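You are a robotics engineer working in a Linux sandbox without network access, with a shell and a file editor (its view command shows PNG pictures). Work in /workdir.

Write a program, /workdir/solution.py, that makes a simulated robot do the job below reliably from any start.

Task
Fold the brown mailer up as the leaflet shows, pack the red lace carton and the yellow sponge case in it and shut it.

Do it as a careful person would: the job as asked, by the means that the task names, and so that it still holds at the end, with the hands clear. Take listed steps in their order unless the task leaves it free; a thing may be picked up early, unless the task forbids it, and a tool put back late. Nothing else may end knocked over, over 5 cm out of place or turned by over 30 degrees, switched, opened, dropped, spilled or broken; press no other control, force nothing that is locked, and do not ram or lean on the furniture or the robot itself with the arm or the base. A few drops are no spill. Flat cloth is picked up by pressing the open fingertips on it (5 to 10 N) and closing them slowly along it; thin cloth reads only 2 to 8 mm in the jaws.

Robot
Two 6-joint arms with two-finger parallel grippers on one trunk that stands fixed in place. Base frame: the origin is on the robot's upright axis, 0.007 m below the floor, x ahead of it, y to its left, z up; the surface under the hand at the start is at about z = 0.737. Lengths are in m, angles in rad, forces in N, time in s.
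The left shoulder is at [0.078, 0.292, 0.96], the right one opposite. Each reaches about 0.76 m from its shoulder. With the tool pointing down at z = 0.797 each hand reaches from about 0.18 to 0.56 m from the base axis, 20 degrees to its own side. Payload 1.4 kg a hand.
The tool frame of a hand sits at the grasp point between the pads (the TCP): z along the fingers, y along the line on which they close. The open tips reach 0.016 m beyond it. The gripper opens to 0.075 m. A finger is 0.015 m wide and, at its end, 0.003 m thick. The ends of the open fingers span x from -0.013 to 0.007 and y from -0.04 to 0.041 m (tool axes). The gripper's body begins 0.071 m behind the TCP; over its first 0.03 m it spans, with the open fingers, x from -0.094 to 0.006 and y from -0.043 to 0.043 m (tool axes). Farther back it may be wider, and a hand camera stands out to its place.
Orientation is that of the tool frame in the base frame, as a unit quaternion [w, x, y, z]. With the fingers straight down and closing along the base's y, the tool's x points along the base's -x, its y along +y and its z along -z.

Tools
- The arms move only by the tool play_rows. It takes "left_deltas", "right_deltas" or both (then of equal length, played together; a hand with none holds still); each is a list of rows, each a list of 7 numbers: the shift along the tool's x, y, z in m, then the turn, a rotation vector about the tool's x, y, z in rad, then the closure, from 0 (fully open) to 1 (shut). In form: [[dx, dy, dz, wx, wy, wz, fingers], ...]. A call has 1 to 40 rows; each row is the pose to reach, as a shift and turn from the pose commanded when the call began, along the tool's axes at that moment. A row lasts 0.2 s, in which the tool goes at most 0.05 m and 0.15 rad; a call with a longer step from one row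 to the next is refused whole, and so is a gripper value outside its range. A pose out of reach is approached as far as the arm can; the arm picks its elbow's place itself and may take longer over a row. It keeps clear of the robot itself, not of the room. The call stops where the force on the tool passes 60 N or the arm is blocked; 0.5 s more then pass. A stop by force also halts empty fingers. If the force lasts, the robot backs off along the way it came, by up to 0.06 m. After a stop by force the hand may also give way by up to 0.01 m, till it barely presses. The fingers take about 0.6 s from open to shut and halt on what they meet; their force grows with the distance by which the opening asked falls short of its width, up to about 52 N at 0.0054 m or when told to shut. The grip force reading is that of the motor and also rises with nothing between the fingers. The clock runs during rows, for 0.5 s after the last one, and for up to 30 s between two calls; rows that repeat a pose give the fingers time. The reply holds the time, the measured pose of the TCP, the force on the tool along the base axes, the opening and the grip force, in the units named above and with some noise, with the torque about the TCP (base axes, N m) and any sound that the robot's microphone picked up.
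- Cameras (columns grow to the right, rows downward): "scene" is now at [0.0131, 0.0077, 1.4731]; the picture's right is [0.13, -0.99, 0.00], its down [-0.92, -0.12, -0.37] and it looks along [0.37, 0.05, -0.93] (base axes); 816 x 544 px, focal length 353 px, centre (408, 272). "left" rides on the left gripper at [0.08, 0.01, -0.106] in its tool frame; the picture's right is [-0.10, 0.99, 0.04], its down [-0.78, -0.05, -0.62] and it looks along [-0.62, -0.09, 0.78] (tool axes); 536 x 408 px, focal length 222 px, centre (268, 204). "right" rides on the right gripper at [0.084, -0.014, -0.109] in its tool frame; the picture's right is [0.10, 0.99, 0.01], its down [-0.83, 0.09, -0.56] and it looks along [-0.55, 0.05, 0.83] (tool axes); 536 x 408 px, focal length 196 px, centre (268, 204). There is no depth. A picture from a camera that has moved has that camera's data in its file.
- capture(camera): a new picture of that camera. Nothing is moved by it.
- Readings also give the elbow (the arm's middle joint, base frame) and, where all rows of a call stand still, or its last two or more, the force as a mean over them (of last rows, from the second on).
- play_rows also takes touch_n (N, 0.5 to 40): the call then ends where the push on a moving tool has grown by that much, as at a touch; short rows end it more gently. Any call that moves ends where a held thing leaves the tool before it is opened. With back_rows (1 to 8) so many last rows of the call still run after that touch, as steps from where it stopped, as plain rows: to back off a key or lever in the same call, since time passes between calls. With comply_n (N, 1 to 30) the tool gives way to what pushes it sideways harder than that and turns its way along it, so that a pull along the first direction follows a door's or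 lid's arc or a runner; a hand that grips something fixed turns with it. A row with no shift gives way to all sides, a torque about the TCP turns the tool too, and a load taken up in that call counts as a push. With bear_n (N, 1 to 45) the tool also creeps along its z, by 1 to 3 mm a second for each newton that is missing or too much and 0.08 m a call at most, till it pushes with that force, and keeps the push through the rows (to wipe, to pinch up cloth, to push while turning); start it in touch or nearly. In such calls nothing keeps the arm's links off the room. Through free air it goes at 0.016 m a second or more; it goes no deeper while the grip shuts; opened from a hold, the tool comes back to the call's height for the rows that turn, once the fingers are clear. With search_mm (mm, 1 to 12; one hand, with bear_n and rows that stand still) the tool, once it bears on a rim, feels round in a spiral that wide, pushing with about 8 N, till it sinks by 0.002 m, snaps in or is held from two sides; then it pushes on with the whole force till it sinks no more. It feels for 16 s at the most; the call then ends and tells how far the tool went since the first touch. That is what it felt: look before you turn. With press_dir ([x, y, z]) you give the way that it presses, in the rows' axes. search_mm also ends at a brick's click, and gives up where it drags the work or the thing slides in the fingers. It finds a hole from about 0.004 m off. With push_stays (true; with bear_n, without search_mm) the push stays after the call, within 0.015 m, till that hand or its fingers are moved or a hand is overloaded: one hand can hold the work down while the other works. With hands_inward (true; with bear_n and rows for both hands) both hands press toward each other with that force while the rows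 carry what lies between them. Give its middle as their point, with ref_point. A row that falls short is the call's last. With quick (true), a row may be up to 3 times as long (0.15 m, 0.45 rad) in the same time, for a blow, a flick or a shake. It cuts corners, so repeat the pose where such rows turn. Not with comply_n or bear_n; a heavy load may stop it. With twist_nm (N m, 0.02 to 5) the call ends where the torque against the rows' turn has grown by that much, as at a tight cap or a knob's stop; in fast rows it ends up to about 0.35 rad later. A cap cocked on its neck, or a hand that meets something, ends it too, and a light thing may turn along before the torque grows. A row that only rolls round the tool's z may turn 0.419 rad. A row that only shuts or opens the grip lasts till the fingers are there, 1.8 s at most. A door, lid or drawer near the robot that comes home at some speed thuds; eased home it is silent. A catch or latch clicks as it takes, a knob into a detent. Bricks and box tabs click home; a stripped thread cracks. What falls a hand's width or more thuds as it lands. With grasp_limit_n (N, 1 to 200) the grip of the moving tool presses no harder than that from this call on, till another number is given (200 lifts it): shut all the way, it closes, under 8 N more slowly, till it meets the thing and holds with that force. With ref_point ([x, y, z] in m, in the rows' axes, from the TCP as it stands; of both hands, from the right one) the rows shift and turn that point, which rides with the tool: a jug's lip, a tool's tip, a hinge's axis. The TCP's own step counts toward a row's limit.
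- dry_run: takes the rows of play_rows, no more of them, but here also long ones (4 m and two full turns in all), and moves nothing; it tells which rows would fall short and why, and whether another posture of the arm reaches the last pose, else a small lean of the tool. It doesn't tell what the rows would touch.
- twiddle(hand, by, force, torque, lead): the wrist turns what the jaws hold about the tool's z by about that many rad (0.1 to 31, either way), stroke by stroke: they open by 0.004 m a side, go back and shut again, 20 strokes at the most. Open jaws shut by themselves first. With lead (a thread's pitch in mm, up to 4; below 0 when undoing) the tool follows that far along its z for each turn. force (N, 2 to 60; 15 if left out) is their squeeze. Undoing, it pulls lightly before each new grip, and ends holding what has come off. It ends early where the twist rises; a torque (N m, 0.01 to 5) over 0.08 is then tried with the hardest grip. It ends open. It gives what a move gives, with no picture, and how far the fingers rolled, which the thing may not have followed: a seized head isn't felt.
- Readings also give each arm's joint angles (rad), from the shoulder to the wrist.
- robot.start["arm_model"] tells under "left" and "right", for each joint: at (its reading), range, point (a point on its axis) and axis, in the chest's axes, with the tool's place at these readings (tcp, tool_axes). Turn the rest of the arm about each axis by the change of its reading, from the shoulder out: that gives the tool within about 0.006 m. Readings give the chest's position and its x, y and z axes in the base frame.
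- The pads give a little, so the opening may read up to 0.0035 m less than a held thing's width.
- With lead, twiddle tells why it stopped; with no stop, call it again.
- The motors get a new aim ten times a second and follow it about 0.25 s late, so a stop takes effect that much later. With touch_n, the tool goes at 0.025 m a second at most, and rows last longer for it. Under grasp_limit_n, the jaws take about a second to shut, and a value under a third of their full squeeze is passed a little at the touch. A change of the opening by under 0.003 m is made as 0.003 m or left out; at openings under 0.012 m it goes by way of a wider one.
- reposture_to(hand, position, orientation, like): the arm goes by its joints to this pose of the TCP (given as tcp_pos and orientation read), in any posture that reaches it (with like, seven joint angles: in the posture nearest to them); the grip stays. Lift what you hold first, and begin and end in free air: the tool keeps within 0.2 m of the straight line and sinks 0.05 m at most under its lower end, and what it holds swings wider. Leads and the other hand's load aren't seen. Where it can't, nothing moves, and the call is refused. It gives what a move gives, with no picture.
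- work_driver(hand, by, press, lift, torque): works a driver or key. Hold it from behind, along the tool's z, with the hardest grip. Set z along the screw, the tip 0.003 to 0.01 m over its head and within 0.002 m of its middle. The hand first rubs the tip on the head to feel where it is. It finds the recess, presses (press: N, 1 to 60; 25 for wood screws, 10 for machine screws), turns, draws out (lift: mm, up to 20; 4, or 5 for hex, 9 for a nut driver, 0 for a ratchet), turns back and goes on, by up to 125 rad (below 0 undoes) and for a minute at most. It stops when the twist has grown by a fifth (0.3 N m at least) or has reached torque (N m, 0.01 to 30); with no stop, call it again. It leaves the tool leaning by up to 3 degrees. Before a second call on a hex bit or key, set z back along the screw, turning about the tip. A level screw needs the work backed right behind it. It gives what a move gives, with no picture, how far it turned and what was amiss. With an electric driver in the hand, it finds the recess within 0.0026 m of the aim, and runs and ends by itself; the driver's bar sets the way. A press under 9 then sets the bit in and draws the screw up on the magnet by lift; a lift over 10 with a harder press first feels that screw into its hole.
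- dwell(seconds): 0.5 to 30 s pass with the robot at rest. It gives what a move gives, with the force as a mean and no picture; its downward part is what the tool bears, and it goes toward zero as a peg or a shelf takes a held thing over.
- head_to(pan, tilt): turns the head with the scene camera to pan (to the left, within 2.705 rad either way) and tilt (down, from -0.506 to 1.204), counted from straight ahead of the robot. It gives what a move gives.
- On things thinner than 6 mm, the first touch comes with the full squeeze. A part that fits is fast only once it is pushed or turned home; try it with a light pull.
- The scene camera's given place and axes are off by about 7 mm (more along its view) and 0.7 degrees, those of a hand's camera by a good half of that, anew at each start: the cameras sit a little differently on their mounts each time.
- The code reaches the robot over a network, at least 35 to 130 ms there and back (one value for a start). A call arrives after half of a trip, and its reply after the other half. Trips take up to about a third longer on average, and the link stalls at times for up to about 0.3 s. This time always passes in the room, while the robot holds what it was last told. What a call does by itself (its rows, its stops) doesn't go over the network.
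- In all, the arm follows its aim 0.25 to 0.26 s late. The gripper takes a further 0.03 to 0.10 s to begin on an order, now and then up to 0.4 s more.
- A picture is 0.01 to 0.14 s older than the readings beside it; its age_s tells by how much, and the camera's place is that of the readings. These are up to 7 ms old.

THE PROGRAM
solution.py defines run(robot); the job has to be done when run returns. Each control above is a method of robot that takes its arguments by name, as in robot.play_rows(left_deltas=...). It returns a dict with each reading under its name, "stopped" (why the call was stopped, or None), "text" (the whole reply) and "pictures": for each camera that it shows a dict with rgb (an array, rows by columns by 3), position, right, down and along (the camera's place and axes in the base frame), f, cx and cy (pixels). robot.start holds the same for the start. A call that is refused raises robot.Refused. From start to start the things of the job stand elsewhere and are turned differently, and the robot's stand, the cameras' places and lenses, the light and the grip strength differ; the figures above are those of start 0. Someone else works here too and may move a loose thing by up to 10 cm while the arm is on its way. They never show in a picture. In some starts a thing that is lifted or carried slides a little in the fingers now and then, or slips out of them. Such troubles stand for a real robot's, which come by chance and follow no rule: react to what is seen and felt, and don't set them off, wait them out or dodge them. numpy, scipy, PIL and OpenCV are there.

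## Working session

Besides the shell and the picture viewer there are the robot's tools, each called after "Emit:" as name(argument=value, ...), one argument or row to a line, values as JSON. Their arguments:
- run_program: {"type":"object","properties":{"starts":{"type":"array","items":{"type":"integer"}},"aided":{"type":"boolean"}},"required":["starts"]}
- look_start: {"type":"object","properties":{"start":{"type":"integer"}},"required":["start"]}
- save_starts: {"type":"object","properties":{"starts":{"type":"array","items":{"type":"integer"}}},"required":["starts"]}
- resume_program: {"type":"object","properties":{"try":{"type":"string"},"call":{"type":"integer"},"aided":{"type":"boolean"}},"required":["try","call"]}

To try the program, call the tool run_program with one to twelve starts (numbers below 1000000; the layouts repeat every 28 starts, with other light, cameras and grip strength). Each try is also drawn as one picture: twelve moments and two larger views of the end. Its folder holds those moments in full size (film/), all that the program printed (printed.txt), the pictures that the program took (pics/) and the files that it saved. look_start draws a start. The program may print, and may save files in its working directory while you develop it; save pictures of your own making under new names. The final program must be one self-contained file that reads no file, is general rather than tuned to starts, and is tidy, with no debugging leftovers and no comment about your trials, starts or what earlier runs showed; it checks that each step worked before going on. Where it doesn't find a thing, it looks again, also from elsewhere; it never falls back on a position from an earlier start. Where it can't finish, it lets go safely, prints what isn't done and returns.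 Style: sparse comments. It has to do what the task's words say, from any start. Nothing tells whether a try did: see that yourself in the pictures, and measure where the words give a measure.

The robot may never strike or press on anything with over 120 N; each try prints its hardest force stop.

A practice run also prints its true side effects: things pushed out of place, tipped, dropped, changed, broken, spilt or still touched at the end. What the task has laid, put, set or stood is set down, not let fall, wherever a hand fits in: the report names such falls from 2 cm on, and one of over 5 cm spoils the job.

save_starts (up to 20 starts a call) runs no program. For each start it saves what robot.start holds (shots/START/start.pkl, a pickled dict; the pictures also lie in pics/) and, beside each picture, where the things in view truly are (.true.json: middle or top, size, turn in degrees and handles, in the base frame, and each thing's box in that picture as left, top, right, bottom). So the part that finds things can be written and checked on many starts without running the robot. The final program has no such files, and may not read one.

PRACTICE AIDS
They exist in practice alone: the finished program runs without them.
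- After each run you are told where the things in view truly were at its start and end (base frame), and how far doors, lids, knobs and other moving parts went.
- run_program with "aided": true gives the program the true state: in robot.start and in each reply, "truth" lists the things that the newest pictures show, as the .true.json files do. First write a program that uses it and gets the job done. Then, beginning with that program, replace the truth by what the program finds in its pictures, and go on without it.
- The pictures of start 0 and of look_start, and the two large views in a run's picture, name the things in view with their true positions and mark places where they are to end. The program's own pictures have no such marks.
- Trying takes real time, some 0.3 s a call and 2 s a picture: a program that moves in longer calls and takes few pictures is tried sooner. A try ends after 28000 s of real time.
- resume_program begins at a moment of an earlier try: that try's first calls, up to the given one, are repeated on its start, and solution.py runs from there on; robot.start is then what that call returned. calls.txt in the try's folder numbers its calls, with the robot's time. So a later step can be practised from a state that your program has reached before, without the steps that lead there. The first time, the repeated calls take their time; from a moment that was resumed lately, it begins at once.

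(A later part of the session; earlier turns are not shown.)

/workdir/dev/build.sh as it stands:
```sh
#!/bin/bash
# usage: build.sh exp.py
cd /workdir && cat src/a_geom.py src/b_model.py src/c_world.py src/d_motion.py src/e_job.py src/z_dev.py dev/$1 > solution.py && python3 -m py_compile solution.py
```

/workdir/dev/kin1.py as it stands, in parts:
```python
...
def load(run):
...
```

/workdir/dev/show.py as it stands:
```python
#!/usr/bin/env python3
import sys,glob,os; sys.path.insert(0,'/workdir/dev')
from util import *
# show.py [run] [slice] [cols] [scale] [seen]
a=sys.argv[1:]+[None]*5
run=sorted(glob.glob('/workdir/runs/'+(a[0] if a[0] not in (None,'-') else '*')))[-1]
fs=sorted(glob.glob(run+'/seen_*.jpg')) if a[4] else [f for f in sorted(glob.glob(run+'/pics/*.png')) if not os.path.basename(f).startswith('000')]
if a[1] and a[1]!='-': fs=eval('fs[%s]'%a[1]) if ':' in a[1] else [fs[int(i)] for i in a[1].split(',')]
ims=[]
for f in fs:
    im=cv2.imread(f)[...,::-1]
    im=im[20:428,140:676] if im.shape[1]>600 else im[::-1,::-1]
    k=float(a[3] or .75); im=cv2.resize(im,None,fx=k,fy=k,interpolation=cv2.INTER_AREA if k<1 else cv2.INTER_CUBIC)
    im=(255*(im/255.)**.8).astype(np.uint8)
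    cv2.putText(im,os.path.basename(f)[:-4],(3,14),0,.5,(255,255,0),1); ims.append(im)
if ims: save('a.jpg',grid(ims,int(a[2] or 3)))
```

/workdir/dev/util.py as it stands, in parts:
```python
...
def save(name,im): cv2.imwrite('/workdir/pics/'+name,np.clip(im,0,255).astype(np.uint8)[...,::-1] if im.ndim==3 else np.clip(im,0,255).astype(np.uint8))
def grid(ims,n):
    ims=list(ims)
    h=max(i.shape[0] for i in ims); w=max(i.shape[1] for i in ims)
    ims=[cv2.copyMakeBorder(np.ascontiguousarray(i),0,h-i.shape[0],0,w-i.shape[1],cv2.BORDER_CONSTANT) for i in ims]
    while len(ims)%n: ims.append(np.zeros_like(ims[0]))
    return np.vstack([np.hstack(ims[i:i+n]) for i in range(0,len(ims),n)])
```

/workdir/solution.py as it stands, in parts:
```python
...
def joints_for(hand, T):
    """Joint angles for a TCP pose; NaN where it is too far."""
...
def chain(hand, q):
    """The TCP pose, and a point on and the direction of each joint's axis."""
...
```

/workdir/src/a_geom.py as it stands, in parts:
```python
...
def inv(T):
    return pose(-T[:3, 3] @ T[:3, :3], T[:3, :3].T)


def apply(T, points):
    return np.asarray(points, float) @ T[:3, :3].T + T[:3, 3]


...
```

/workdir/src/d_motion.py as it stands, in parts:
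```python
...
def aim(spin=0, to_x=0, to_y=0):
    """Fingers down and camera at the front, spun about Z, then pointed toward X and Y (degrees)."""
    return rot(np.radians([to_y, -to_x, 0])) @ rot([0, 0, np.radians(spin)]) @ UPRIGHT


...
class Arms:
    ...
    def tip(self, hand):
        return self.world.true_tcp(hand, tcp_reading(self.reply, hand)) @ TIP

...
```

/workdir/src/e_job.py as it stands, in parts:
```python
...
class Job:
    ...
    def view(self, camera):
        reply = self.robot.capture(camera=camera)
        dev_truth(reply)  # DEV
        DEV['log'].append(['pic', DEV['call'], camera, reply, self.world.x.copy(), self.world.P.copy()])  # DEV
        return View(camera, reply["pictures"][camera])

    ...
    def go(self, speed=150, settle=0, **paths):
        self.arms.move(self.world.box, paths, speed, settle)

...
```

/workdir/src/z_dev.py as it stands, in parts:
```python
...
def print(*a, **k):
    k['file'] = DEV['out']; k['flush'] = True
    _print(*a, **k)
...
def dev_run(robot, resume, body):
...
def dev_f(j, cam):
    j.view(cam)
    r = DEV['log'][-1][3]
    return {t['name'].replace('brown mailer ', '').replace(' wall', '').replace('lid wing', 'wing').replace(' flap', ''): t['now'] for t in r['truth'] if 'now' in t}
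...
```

```bash
cd /workdir && dev/log; dev/show.py - 1:
```

```text
/workdir/runs/011_start13
#18 t19 | L [20,-89,62] e[-0.2,0.5,1.8] F[-3,-4,2] w0 | R [201,-92,61] e[0.9,0.3,0.5] F[-1,3,0] w40
#19 t22 | L [21,-93,0] e[0.7,-3.5,13.9] F[-12,3,31] w0
try 15 8
#20 t24 | R [140,-94,8] e[0.4,-1.6,-0.0] F[1,0,2] w75
#21 t25 | R [127,-93,9] e[2.8,-0.9,-0.1] F[2,-1,2] w75
  TRUE [0.386, 0.013, 0.733] -95.0 tilt 0 
#23 t26 | R [126,-92,10] e[2.0,-0.3,-1.7] F[0,0,-1] w75
  TRUE [0.386, 0.013, 0.733] -95.0 tilt 0 
#25 t27 | R [126,-92,13] e[2.1,-0.1,-1.6] F[0,1,-1] w75
  TRUE [0.386, 0.013, 0.733] -95.0 tilt 0 
#27 t28 | R [149,-92,35] e[-0.2,0.1,-0.4] F[-1,2,-2] w75
try 35 8
#28 t30 | R [145,-92,21] e[0.1,0.5,-0.1] F[1,-1,2] w75
#29 t32 | R [131,-92,22] e[1.3,0.3,-0.2] F[0,-2,2] w75
  TRUE [0.386, 0.013, 0.733] -95.0 tilt 0 
#31 t32 | R [129,-92,25] e[-0.5,0.0,0.0] F[0,2,-2] w75
  TRUE [0.386, 0.013, 0.733] -95.0 tilt 0 
#33 t33 | R [129,-92,28] e[-0.2,-0.5,0.3] F[0,0,-1] w75
  TRUE [0.386, 0.013, 0.733] -95.0 tilt 0 
#35 t35 | R [155,-92,48] e[0.3,0.2,-0.4] F[-1,0,-2] w75
try 55 8
#36 t36 | R [155,-92,31] e[0.4,0.3,-0.1] F[1,-2,1] w75
#37 t38 | R [138,-93,32] e[-0.3,-1.1,-0.1] F[2,1,-1] w75
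  TRUE [0.386, 0.013, 0.733] -95.0 tilt 0 
#39 t39 | R [138,-92,33] e[-0.5,-0.2,-1.2] F[0,1,-2] w75
  TRUE [0.386, 0.013, 0.733] -95.0 tilt 0 
#41 t40 | R [138,-92,36] e[-0.6,0.1,-0.9] F[0,1,-3] w75
  TRUE [0.386, 0.013, 0.733] -95.0 tilt 0 
#43 t41 | R [163,-92,58] e[-0.2,0.2,-0.0] F[-1,0,-2] w75
try 70 8
#44 t42 | R [163,-91,36] e[-0.2,0.7,0.2] F[0,0,2] w75
#45 t44 | R [146,-92,37] e[-1.0,-0.3,0.2] F[2,0,3] w75
  TRUE [0.386, 0.013, 0.733] -95.0 tilt 0 
#47 t45 | R [147,-94,39] e[-0.4,-1.6,-0.6] F[0,1,-3] w75
  TRUE [0.386, 0.013, 0.733] -95.0 tilt 0 
#49 t46 | R [147,-93,42] e[-0.1,-0.7,-0.2] F[0,-1,-3] w75
  TRUE [0.386, 0.013, 0.733] -95.0 tilt 0 
#51 t47 | R [172,-92,61] e[0.0,-0.5,-1.7] F[-1,0,-3] w75
```

```bash
cd /workdir && python3 -c "
import sys; sys.path.insert(0,'dev')
from util import *
fs=sorted(glob.glob('runs/011_start13/pics/*.png'))[1:]
save('a.jpg',grid([cv2.resize(cv2.imread(f)[::-1,::-1,::-1][140:290,190:390],None,fx=3,fy=3,interpolation=cv2.INTER_CUBIC)*1.5 for f in fs[::3]],2))
"
```

```text
(no output)
```

View /workdir/pics/a.jpg

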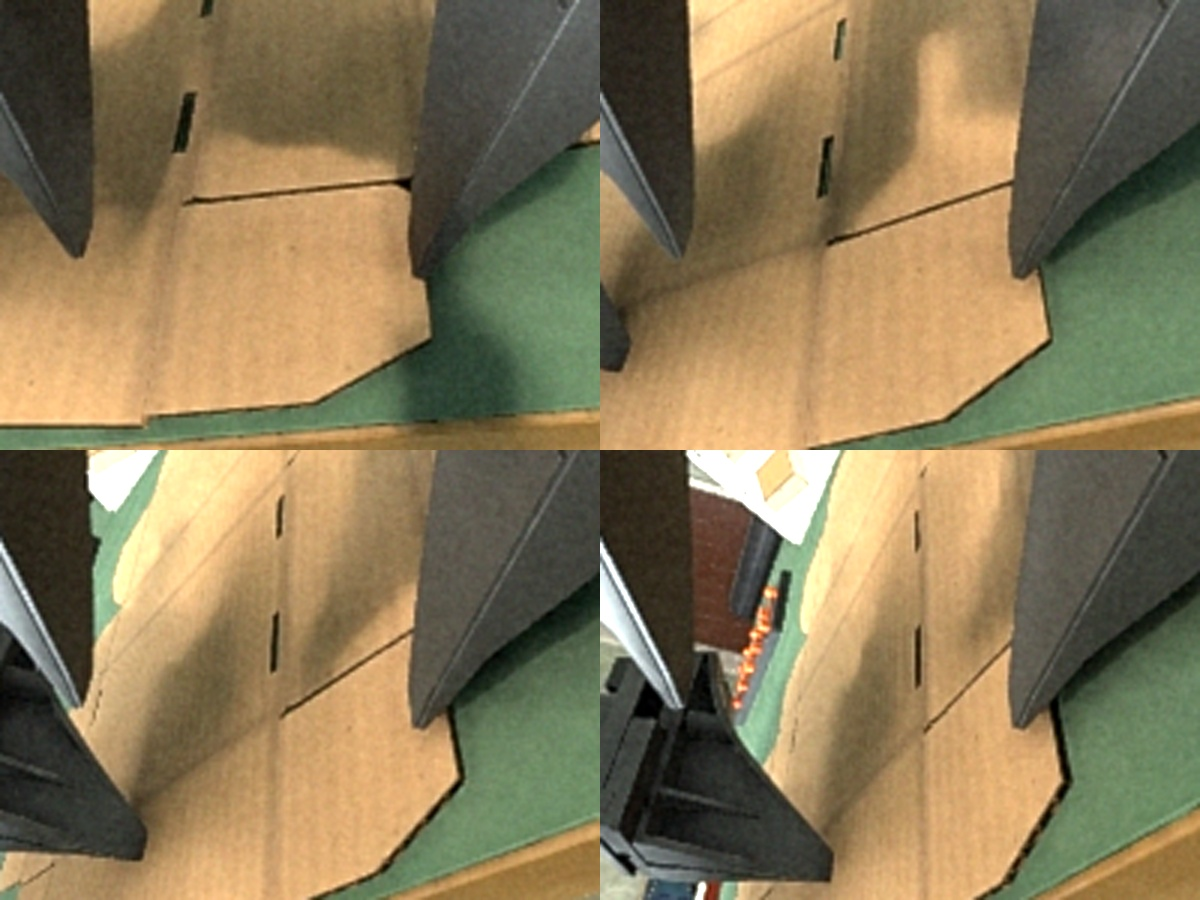

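```bash
cd /workdir && cat > dev/x.py <<'EOF'
def pad(p,R,w,toward):
    y=R[:,1]*np.sign(R[:,1]@toward)
    return (np.array(p)+y*w/2,R,w)
def body(j):
    L=aim(0,20,0)
    j.go(left=[((20,-90,60),L,0)],right=[((200,-92,60),aim(0,-20,0),40)])
    j.go(60,1,left=[((20,-90,10),L,0),((20,-90,-14),L,0)])
    for tilt,pre in ((15,10),(35,10),(55,10),(70,10)):
        print('try',tilt,pre)
        R=aim(0,-tilt,0)
        P=lambda x,z: pad((x,-92,z),R,75,(-1,0,0))
        def rep(): print('   pad',apply(inv(j.world.box)@j.arms.tip('right'),[0,-37.5,0]))
        j.go(80,1,right=[P(180,25),P(176,-5)]); rep()
        j.go(20,1,right=[P(168-pre,-4)]); rep()
        j.view('right')
        for z in (0,3,6,14):
            j.go(20,0,right=[P(168-pre,z)]); rep()
            f=dev_f(j,'right')
            if z>4 and f['right front ear']<1: break
        j.go(80,0,right=[P(185,25)])
def run(robot): dev_run(robot, ('006_start13',17), body)
EOF
dev/build.sh x.py
```

```text
(no output)
```

Emit:
resume_program(
  try="006_start13",
  call=17,
  aided=true,
)

```text
start 13: the program ran to its end; ended at 53 s after 44 calls; force stops 0; side effects: mailer front is still touched; picture: runs/012_start13/film.png
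truly, at the start (base frame, m): brown mailer middle [0.386, 0.013, 0.733], turned -95.0 degrees; red lace carton middle [0.41, 0.41, 0.741], turned 165.0 degrees; brown mailer inside top [0.39, 0.013, 0.735], turned -95.0 degrees; yellow sponge case middle [0.406, -0.316, 0.741], turned -24.0 degrees; brown mailer right front ear middle [0.278, -0.113, 0.733], turned to -0.0 degrees (shut 90.0, open 0.0); brown mailer left wall top middle [0.402, 0.187, 0.733], turned to 0.0 degrees (shut 90.0, open 0.0); brown mailer left outer wall middle [0.399, 0.152, 0.733], turned to 0.0 degrees (shut 90.0, open 0.0); brown mailer left front ear middle [0.302, 0.156, 0.733], turned to -0.0 degrees (shut 90.0, open 0.0); brown mailer right outer wall middle [0.374, -0.126, 0.733], turned to 0.0 degrees (shut 90.0, open 0.0); brown mailer left inner wall middle [0.405, 0.221, 0.733], turned to 0.0 degrees (shut 90.0, open 0.0); brown mailer right wall top middle [0.371, -0.161, 0.733], turned to 0.0 degrees (shut 90.0, open 0.0); brown mailer right inner wall middle [0.368, -0.195, 0.733], turned to 0.0 degrees (shut 90.0, open 0.0); brown mailer front wall middle [0.289, 0.022, 0.733], turned to 0.0 degrees (shut 90.0, open 0.0); brown mailer left back ear middle [0.495, 0.139, 0.733], turned to 0.0 degrees (shut 90.0, open 0.0); brown mailer right back ear middle [0.471, -0.13, 0.733], turned to 0.0 degrees (shut 90.0, open 0.0); brown mailer back wall middle [0.484, 0.004, 0.733], turned to -0.0 degrees (shut 90.0, open 0.0)
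truly, at the end (base frame, m): brown mailer middle [0.386, 0.013, 0.733], turned -95.0 degrees; red lace carton middle [0.41, 0.41, 0.741], turned 165.0 degrees; brown mailer inside top [0.39, 0.012, 0.735], turned -95.0 degrees; yellow sponge case middle [0.406, -0.316, 0.741], turned -24.0 degrees; brown mailer front wall middle [0.289, 0.021, 0.733], turned to 0.0 degrees (shut 90.0, open 0.0); brown mailer right front ear middle [0.278, -0.113, 0.734], turned to 0.9 degrees (shut 90.0, open 0.0); brown mailer right wall top middle [0.37, -0.162, 0.733], turned to -0.0 degrees (shut 90.0, open 0.0); brown mailer right inner wall middle [0.367, -0.196, 0.733], turned to -0.0 degrees (shut 90.0, open 0.0); brown mailer right outer wall middle [0.374, -0.127, 0.733], turned to 0.0 degrees (shut 90.0, open 0.0); brown mailer left front ear middle [0.302, 0.156, 0.733], turned to 0.0 degrees (shut 90.0, open 0.0); brown mailer left outer wall middle [0.399, 0.152, 0.733], turned to 0.0 degrees (shut 90.0, open 0.0); brown mailer back wall middle [0.484, 0.004, 0.733], turned to -0.0 degrees (shut 90.0, open 0.0); brown mailer right back ear middle [0.47, -0.13, 0.733], turned to -0.0 degrees (shut 90.0, open 0.0); brown mailer left wall top middle [0.402, 0.187, 0.733], turned to -0.0 degrees (shut 90.0, open 0.0); brown mailer left back ear middle [0.495, 0.138, 0.733], turned to -0.0 degrees (shut 90.0, open 0.0); brown mailer left inner wall middle [0.405, 0.221, 0.733], turned to -0.0 degrees (shut 90.0, open 0.0)
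truly, parts that move: brown mailer right front ear turns from 90 (shut) to 0 (open) degrees: -0 at the start, -0 to 7.4 on the way, 0.9 at the end; brown mailer left wall top turns from 90 (shut) to 0 (open) degrees: 0 at the start, 0 to 0 on the way, -0 at the end; brown mailer left outer wall turns from 90 (shut) to 0 (open) degrees: 0 at the start, 0 to 0 on the way, 0 at the end; brown mailer left front ear turns from 90 (shut) to 0 (open) degrees: -0 at the start, -0 to -0 on the way, 0 at the end; brown mailer right outer wall turns from 90 (shut) to 0 (open) degrees: 0 at the start, 0 to 0 on the way, 0 at the end; brown mailer left inner wall turns from 90 (shut) to 0 (open) degrees: 0 at the start, 0 to 0 on the way, -0 at the end; brown mailer right wall top turns from 90 (shut) to 0 (open) degrees: 0 at the start, 0 to 0 on the way, -0 at the end; brown mailer right inner wall turns from 90 (shut) to 0 (open) degrees: 0 at the start, 0 to 0 on the way, -0 at the end
```

```bash
cd /workdir && dev/log | tr '\n' ' ' | sed 's/#/\n#/g; s/TRUE [^]]*\] -9..0 tilt 0//g'
```

```text
/workdir/runs/012_start13 
#18 t19 | L [19,-89,62] e[-0.5,0.7,1.7] F[-3,-4,2] w0 | R [201,-92,61] e[0.7,-0.1,0.6] F[-1,3,-1] w40 
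#19 t22 | L [20,-93,-1] e[-0.1,-3.4,13.0] F[-12,1,30] w0 try 15 10 
#20 t24 | R [140,-93,6] e[0.5,-1.3,1.6] F[1,2,7] w75    pad [176.4 -93.1  -3.6] 
#21 t26 | R [129,-94,5] e[7.1,-1.6,-0.4] F[2,-2,4] w75    pad [165.4 -93.4  -3.3]     
#23 t26 | R [129,-94,7] e[6.9,-1.5,-2.3] F[1,2,-2] w75    pad [165.1 -93.3  -1.3]    Rfe=2 
#25 t27 | R [128,-93,10] e[6.5,-1.4,-2.6] F[2,1,-2] w75    pad [164.8 -93.2   1.3]    Rfe=4 
#27 t28 | R [128,-93,14] e[6.4,-1.4,-2.1] F[3,-1,1] w75    pad [164.7 -93.2   4.9]    Rfe=7 
#29 t29 | R [124,-92,23] e[1.8,0.1,-0.5] F[0,1,-2] w75    pad [159.9 -91.7  13.8]     
#31 t30 | R [149,-91,34] e[0.2,1.0,-1.0] F[-2,2,-2] w75 try 35 10 
#32 t32 | R [146,-92,18] e[0.9,0.2,1.2] F[3,1,8] w74    pad [176.9 -91.8  -3.7] 
#33 t34 | R [136,-92,17] e[8.7,0.1,-0.6] F[12,1,21] w74    pad [167.4 -92.6  -3.4]     
#35 t35 | R [134,-94,18] e[6.8,-2.2,-3.8] F[3,3,-1] w75    pad [165.5 -94.7  -2.7]     
#37 t36 | R [130,-94,22] e[2.9,-1.8,-2.3] F[0,1,-2] w75    pad [161.4 -94.    1.3]     
#39 t36 | R [128,-92,26] e[1.1,0.2,-1.9] F[0,2,-2] w75    pad [159.3 -91.8   4.4]     
#41 t38 | R [153,-91,46] e[-1.0,0.5,-0.3] F[-2,3,-2] w75 try 55 10 
#42 t39 | R [155,-91,27] e[0.2,0.5,1.6] F[2,-1,6] w74    pad [176.1 -91.6  -3.5] 
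#43 t41 | R [143,-97,27] e[6.1,-5.4,0.2] F[24,1,18] w74    pad [164.7 -99.2  -3.4]    Rfe=1 
#45 t42 | R [143,-98,27] e[6.2,-5.5,-3.7] F[18,1,14] w75    pad [165.2 -98.9  -2.9]    Rfe=1 
#47 t43 | R [143,-96,27] e[6.3,-4.2,-6.3] F[9,-1,1] w75    pad [165.4 -97.1  -2.5]    Rfe=1 
#49 t44 | R [142,-94,30] e[5.0,-2.1,-6.8] F[5,2,-2] w75    pad [164.2 -94.3   0.1]     
#51 t45 | R [164,-92,55] e[0.5,0.3,-0.5] F[0,0,-3] w75 try 70 10 
#52 t47 | R [164,-92,33] e[1.0,0.0,2.4] F[2,-3,8] w74    pad [176.7 -92.2  -2.7] 
#53 t48 | R [151,-90,32] e[5.9,2.3,0.3] F[27,-2,15] w74    pad [164.1 -90.   -3.6]    Rfe=1 
#55 t49 | R [151,-91,32] e[5.8,1.1,-3.4] F[19,0,6] w74    pad [164.5 -91.4  -3.1]    Rfe=1 
#57 t50 | R [151,-91,32] e[5.6,1.3,-6.2] F[14,0,3] w75    pad [164.8 -91.2  -2.8]    Rfe=1 
#59 t51 | R [151,-90,32] e[5.5,1.6,-9.2] F[11,1,-1] w75    pad [165.  -90.6  -2.6]    Rfe=1 
#61 t52 | R [174,-92,59] e[1.6,-0.1,-1.6] F[-1,-2,4] w75 
```

```bash
cd /workdir && cat > dev/t2.py <<'EOF'
import sys,os,time; sys.path.insert(0,'/workdir'); os.chdir('/tmp')
from solution import *
np.set_printoptions(precision=3)
A=[];B=[];JJ=[];FF=[]
for run in ('006_start13','010_start13','012_start13'):
    for e in pickle.load(open(f'/workdir/runs/{run}/log.pkl','rb')):
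        if e[0]!='play':continue
        for h in ('right',):
            r=e[2]; q=np.delete(r[h+'_joint angles'],2); qc=joints_for(h,e[3][h]); T,p,a=chain(h,q)
            J=np.hstack([np.cross(a,T[:3,3]-p)/1000,a]); W=np.r_[r[h+'_contact_force'],r[h+'_moment']]
            A.append(q-qc);B.append(J@W)
A=np.array(A);B=np.array(B)
for j in range(6):
    k=np.polyfit(B[:,j],A[:,j],1); print(j,'K',1/k[0],'off',k[1],'res',np.std(A[:,j]-np.polyval(k,B[:,j])),'range',A[:,j].min(),A[:,j].max())
    o=np.argsort(B[:,j]); print('   ',[(round(float(B[i,j]),2),int(A[i,j]*1000)) for i in o[[0,2,5,10,20,40,60,-20,-10,-6,-3,-1]]])
EOF
python3 dev/t2.py
```

```text
0 K 265.5919982927685 off -0.0007201989892116353 res 0.002708771037709573 range -0.023997520604710443 0.009196843583943348
    [(-5.13, -23), (-3.76, -9), (-2.55, -13), (-0.68, -1), (-0.39, -1), (-0.06, 0), (0.05, -1), (0.19, 0), (0.42, 0), (0.49, 1), (0.85, 7), (2.78, 9)]
1 K 401.28204594518735 off -0.00010002437916981308 res 0.003296951936943909 range -0.026801563414829754 0.0085992479977397
    [(-9.94, -26), (-7.94, -21), (-6.42, -15), (-3.61, -9), (-1.4, -2), (-0.33, -1), (0.05, 0), (0.44, 4), (0.59, 1), (0.68, -1), (1.06, -4), (1.48, 3)]
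2 K 652.2443842302345 off -0.0007052965362799872 res 0.005502202895657416 range -0.017829648236837192 0.009065803112430437
    [(-4.37, -17), (-3.12, -7), (-1.35, -17), (-1.05, 0), (-0.77, -3), (-0.06, -11), (0.35, -2), (0.79, -7), (1.13, -3), (1.32, 8), (1.32, 4), (2.45, 8)]
3 K 138.45804582861862 off 0.00701674474734044 res 0.01489830917134479 range -0.011571962952779707 0.06307063412651662
    [(-1.66, -3), (-0.72, 7), (-0.61, -2), (-0.35, -2), (-0.2, 3), (0.08, -11), (0.45, -6), (0.64, 2), (0.94, 24), (0.96, 5), (1.07, 39), (2.13, -2)]
4 K 30.000465542492257 off -0.000901994301133233 res 0.007392461256015027 range -0.052699914448467444 0.04248219216637045
    [(-0.93, -47), (-0.55, -9), (-0.52, -4), (-0.19, -12), (-0.1, -3), (0.01, -1), (0.13, -3), (0.26, -6), (0.51, 23), (0.81, 26), (0.86, 31), (1.08, 42)]
5 K 20.874895123621798 off -0.0016784254181473044 res 0.005658204534963228 range -0.02803784769367762 0.02417661162548157
    [(-0.38, -1), (-0.27, -26), (-0.21, -23), (-0.14, -11), (-0.09, 1), (-0.03, 0), (0.01, -2), (0.05, -2), (0.09, 4), (0.12, -3), (0.24, 17), (0.33, 24)]
```

```bash
cd /workdir && ls -la . src dev && wc -l src/*.py dev/*.py && cat src/a_geom.py src/b_model.py
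```

```text
.:
total 68
drwxr-xr-x  9 agent agent  4096 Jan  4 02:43 .
drwxr-xr-x 22 root  root   4096 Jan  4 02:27 ..
drwxr-xr-x  2 agent agent  4096 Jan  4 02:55 __pycache__
drwxr-xr-x  2 agent agent  4096 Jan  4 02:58 dev
drwxr-xr-x  2 agent agent  4096 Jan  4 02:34 pics
drwxr-xr-x 14 agent agent  4096 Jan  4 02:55 runs
drwxr-xr-x 30 agent agent  4096 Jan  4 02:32 shots
-rw-r--r--  1 agent agent 29563 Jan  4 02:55 solution.py
drwxr-xr-x  2 agent agent  4096 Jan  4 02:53 src
drwxr-xr-x  3 agent agent  4096 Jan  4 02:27 start0

dev:
total 111608
drwxr-xr-x 2 agent agent     4096 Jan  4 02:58 .
drwxr-xr-x 9 agent agent     4096 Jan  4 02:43 ..
-rw-r--r-- 1 agent agent     1187 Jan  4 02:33 base0.py
-rwxr-xr-x 1 agent agent      200 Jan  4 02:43 build.sh
-rw-r--r-- 1 agent agent     1030 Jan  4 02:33 e1.py
-rw-r--r-- 1 agent agent     1205 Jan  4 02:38 e2.py
-rw-r--r-- 1 agent agent     3968 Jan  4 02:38 fit0.py
-rw-r--r-- 1 agent agent 25633328 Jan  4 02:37 fit_004_start1.pkl
-rw-r--r-- 1 agent agent 25641084 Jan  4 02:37 fit_004_start13.pkl
-rw-r--r-- 1 agent agent 31465054 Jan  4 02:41 fit_005_start13.pkl
-rw-r--r-- 1 agent agent 31470592 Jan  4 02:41 fit_005_start21.pkl
-rw-r--r-- 1 agent agent     3563 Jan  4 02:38 kin0.py
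-rw-r--r-- 1 agent agent     3394 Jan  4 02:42 kin1.py
-rwxr-xr-x 1 agent agent       88 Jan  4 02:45 log
-rw-r--r-- 1 agent agent     1760 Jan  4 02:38 mos.py
-rwxr-xr-x 1 agent agent      913 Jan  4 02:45 show.py
-rw-r--r-- 1 agent agent      638 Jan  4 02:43 t1.py
-rw-r--r-- 1 agent agent      898 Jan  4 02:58 t2.py
-rw-r--r-- 1 agent agent     1993 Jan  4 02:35 util.py
-rw-r--r-- 1 agent agent      894 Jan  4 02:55 x.py

src:
total 52
drwxr-xr-x 2 agent agent 4096 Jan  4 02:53 .
drwxr-xr-x 9 agent agent 4096 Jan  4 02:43 ..
-rw-r--r-- 1 agent agent 4637 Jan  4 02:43 a_geom.py
-rw-r--r-- 1 agent agent 4216 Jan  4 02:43 b_model.py
-rw-r--r-- 1 agent agent 9882 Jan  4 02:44 c_world.py
-rw-r--r-- 1 agent agent 3345 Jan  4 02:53 d_motion.py
-rw-r--r-- 1 agent agent 1993 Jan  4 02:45 e_job.py
-rw-r--r-- 1 agent agent 4596 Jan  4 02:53 z_dev.py
  143 src/a_geom.py
   93 src/b_model.py
  198 src/c_world.py
   72 src/d_motion.py
   50 src/e_job.py
   86 src/z_dev.py
   28 dev/base0.py
   25 dev/e1.py
   18 dev/e2.py
   70 dev/fit0.py
   60 dev/kin0.py
   54 dev/kin1.py
   34 dev/mos.py
   16 dev/show.py
    9 dev/t1.py
   15 dev/t2.py
   37 dev/util.py
   21 dev/x.py
 1029 total
"""Folds the mailer, packs the carton and the case in it and shuts it.

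Lengths are in mm; poses are 4x4 matrices. The box frame has its origin on the
table under the middle of the mailer's floor, X to the right, Y toward the lid.
"""
import cv2
import numpy as np
from scipy.ndimage import map_coordinates
from scipy.spatial.transform import Rotation

HANDS = ("left", "right")
SIDE = {"left": -1, "right": 1}
OTHER = {"left": "right", "right": "left"}
MAX_OPENING = 75.0


class Failed(Exception):
    pass


def sind(a):
    return np.sin(np.radians(a))


def cosd(a):
    return np.cos(np.radians(a))


def unit(v):
    return v / np.maximum(np.linalg.norm(v, axis=-1, keepdims=True), 1e-9)


def rot(v):
    return cv2.Rodrigues(np.array(v, float))[0]


def rotvec(R):
    return Rotation.from_matrix(R).as_rotvec()


def pose(p=(0, 0, 0), R=np.eye(3)):
    T = np.eye(4)
    T[:3, :3], T[:3, 3] = R, p
    return T


def inv(T):
    return pose(-T[:3, 3] @ T[:3, :3], T[:3, :3].T)


def apply(T, points):
    return np.asarray(points, float) @ T[:3, :3].T + T[:3, 3]


def planar(x, y, z, yaw):
    return pose((x, y, z), rot([0, 0, np.radians(yaw)]))


def nudged(T, twist):
    """T shifted and turned about its own origin, along the outer axes."""
    return pose(T[:3, 3] + twist[:3], rot(twist[3:]) @ T[:3, :3])


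def between(A, B):
    return np.r_[B[:3, 3] - A[:3, 3], rotvec(B[:3, :3] @ A[:3, :3].T)]


# ---------------------------------------------------------------- the arms

WRIST_TO_TCP = np.array([44.0, 0, 166.2])
TIP = pose((0, 0, 16.0))
JOINT_RANGE = np.array([[-2.583, 3.019], [-1.536, 2.059], [0.45, 3.054],
                        [-1.536, 1.536], [0.035, 3.107], [-2.059, 2.059]])


def joints_for(hand, T):
    """Joint angles for a TCP pose; NaN where it is too far."""
    s, R = SIDE[hand], T[:3, :3]
    w = T[:3, 3] - R @ WRIST_TO_TCP - [60, -300 * s, 960]
    azimuth = np.arctan2(w[1], w[0])
    A = rot([0, 0, -azimuth]) @ R
    swing, pitch = -np.arcsin(A[1, 2]), np.arctan2(A[0, 2], A[2, 2]) % (2 * np.pi)
    B = rot([-swing, 0, 0]) @ rot([0, -pitch, 0]) @ A
    r = np.hypot(w[0], w[1]) - 20 - 74.1 * np.sin(pitch)
    z = w[2] - 74.1 * np.cos(pitch)
    upper, fore = 264.0, np.hypot(60, 245)
    c = (r * r + z * z - upper ** 2 - fore ** 2) / (2 * upper * fore)
    bend = np.arccos(c) if abs(c) <= 1 else np.nan
    shoulder = np.arctan2(r, z) - np.arctan2(fore * np.sin(bend), upper + fore * np.cos(bend))
    elbow = bend + np.arctan2(60, 245)
    return np.array([s * azimuth, shoulder, elbow, pitch - shoulder - elbow,
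                     np.pi / 2 + s * swing, s * np.arctan2(B[1, 0], B[0, 0])])


def joint_margin(q):
    if np.isnan(q).any():
        return -1.0
    return min((q - JOINT_RANGE[:, 0]).min(), (JOINT_RANGE[:, 1] - q).min())


def chain(hand, q):
    """The TCP pose, and a point on and the direction of each joint's axis."""
    s = SIDE[hand]
    R = rot([0, 0, s * q[0]])
    points = [np.array([60, -300.0 * s, 960])]
    axes = [np.array([0, 0, 1.0 * s])] + [R[:, 1]] * 3
    points.append(points[0] + 20 * R[:, 0])
    for angle, link in zip(q[1:4], ([0, 0, 264], [-60, 0, 245], [0, 0, 74.1])):
        R = R @ rot([0, angle, 0])
        points.append(points[-1] + R @ link)
    axes.append(s * R[:, 0])
    R = R @ rot([s * (q[4] - np.pi / 2), 0, 0]) @ rot([0, 0, s * q[5]])
    axes.append(s * R[:, 2])
    return pose(points[-1] + R @ WRIST_TO_TCP, R), np.array(points + points[-1:]), np.array(axes)


def error_basis(hand, q):
    """Columns: what one standard deviation of each flaw of the arm does to the TCP."""
    T, points, axes = chain(hand, q)
    tcp, along = T[:3, 3], T[:3, 2]

    def turns(a, p):
        return np.hstack([np.cross(a, tcp - p), a])

    def shifts(a):
        return np.hstack([a, 0 * a])

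    centres = np.array([points[0], points[1:3].mean(0), points[2:4].mean(0), points[4],
                        points[4] + 10 * along, points[4] + 80 * along])
    weights = np.outer([0, 1.3, 0.85, 0.46, 0.35, 0.75], [0, 0, -9.81e-3])
    load = np.array([np.cross(centres[j:] - points[j], weights[j:]).sum(0) @ axes[j]
                     for j in range(6)])
    J = turns(axes, points)
    travel = q - [0.5, 0.6, 1.6, 0.8, 1.57, 0]
    return np.vstack([J * np.c_[[0.01, 0.01, 0.012, 0.03, 0.025, 0.03]],
                      (J * np.c_[load * [0, 0.0005, 0.002, 0.01, 0.03, 0]])[1:5],
                      J * np.c_[0.004 * travel],
                      0.01 * turns(np.eye(3)[:2], points[0]),
                      5 * shifts(np.eye(3)),
                      1.5 * shifts(unit(np.diff(points[1:5], axis=0)))]).T


ARM_FLAWS = 24


# ---------------------------------------------------------------- the mailer

HALF_THICKNESS = 1.5


def mirrored(half):
    return half + [(-x, y) for x, y in reversed(half)]


def make_panels():
    """name: (parent, point on the crease, crease axis, outline in the flat blank)."""
    panels = {
        "floor": (None, (0, 0), (1, 0), mirrored([(108.3, 66.5), (108.3, -66.5)])),
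        "front": ("floor", (0, -66.5), (-1, 0),
                  mirrored([(105, -66.5), (105, -129.5), (10, -129.5), (5, -121)])),
        "back": ("floor", (0, 66.5), (1, 0), mirrored([(105, 129.5), (105, 66.5)])),
        "lid": ("back", (0, 129.5), (1, 0), mirrored([(97, 259.2), (97, 129.5)])),
        "tuck": ("lid", (0, 259.2), (1, 0), mirrored([(75, 316), (87, 311), (92.5, 298), (93.2, 259.2)])),
    }
    ear = [(105, 127.2), (143, 124.3), (168, 111.3), (168, 74), (164, 70), (105, 70)]
    wing = [(97, 251.8), (151.9, 232.6), (151.8, 186.5), (143, 170), (134, 156), (125, 145.5),
            (116, 137.5), (107, 132.5), (97, 131.5)]
    for hand, s in SIDE.items():
        for name, parent, x, outline in (
                ("front ear", "front", 105, [(x, -y) for x, y in reversed(ear)]),
                ("back ear", "back", 105, ear),
                ("wing", "lid", 97, wing),
                ("outer", "floor", 108.3, [(108.3, 68), (171.3, 68), (171.3, -68), (108.3, -68)]),
                ("top", hand + " outer", 171.3, [(171.3, 63.5), (178.1, 63.5), (178.1, -63.5), (171.3, -63.5)]),
                ("inner", hand + " top", 178.1, [(178.1, 63.5), (240, 60.5), (240, 48), (243, 46), (243, 24),
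                                                 (240, 22), (240, -22), (243, -24), (243, -46), (240, -48),
                                                 (240, -60.5), (178.1, -63.5)])):
            panels[f"{hand} {name}"] = (parent, (s * x, 0), (0, -s), [(s * x, y) for x, y in outline][::s])
    return {name: (parent, np.array([*point, HALF_THICKNESS]), np.array([*axis, 0.0]),
                   np.array([(x, y, HALF_THICKNESS) for x, y in outline]))
            for name, (parent, point, axis, outline) in panels.items()}


PANELS = make_panels()
NAMES = list(PANELS)
CREASES = NAMES[1:]


def panel_poses(folds):
    poses = {None: np.eye(4)}
    for name, (parent, point, axis, _) in PANELS.items():
        R = rot(axis * np.radians(folds.get(name, 0)))
        poses[name] = poses[parent] @ pose(point - R @ point, R)
    return np.array([poses[name] for name in NAMES])


def make_edge_samples(spacing=5):
    panel, points, tangents = [], [], []
    for i, name in enumerate(NAMES):
        outline = PANELS[name][3]
        for a, b in zip(outline, np.roll(outline, -1, 0)):
            length = np.linalg.norm(b - a)
            if length > 8:
                for u in np.linspace(3, length - 3, int(length / spacing)):
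                    panel.append(i)
                    points.append(a + u * unit(b - a))
                    tangents.append(unit(b - a))
    return np.array(panel), np.array(points), np.array(tangents)


def hangs_on(name, crease):
    return name is not None and (name == crease or hangs_on(PANELS[name][0], crease))


EDGE_PANEL, EDGE_POINT, EDGE_TANGENT = make_edge_samples()
CARRIES = np.array([[hangs_on(name, crease) for crease in CREASES] for name in NAMES])


def in_polygon(outline, xy):
    a, b = outline[None, :, :2], np.roll(outline, -1, 0)[None, :, :2]
    x, y = xy[:, None, 0], xy[:, None, 1]
    spans = (a[..., 1] > y) != (b[..., 1] > y)
    at = a[..., 0] + (y - a[..., 1]) * (b[..., 0] - a[..., 0]) / (b[..., 1] - a[..., 1] + 1e-12)
    return (spans & (x < at)).sum(1) % 2 == 1


def first_hit(poses, eye, points):
    """Distance along each ray from the eye through a point to the nearest panel, and that panel."""
    depth, which = np.full(len(points), np.inf), np.full(len(points), -1)
    rays = unit(points - eye)
    for i, (name, T) in enumerate(zip(NAMES, poses)):
        origin, d = apply(inv(T), eye), rays @ T[:3, :3]
        t = (HALF_THICKNESS - origin[2]) / (d[:, 2] + 1e-12)
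        hit = (t > 0) & (t < depth) & in_polygon(PANELS[name][3], origin + t[:, None] * d)
        depth[hit], which[hit] = t[hit], i
    return depth, which
```

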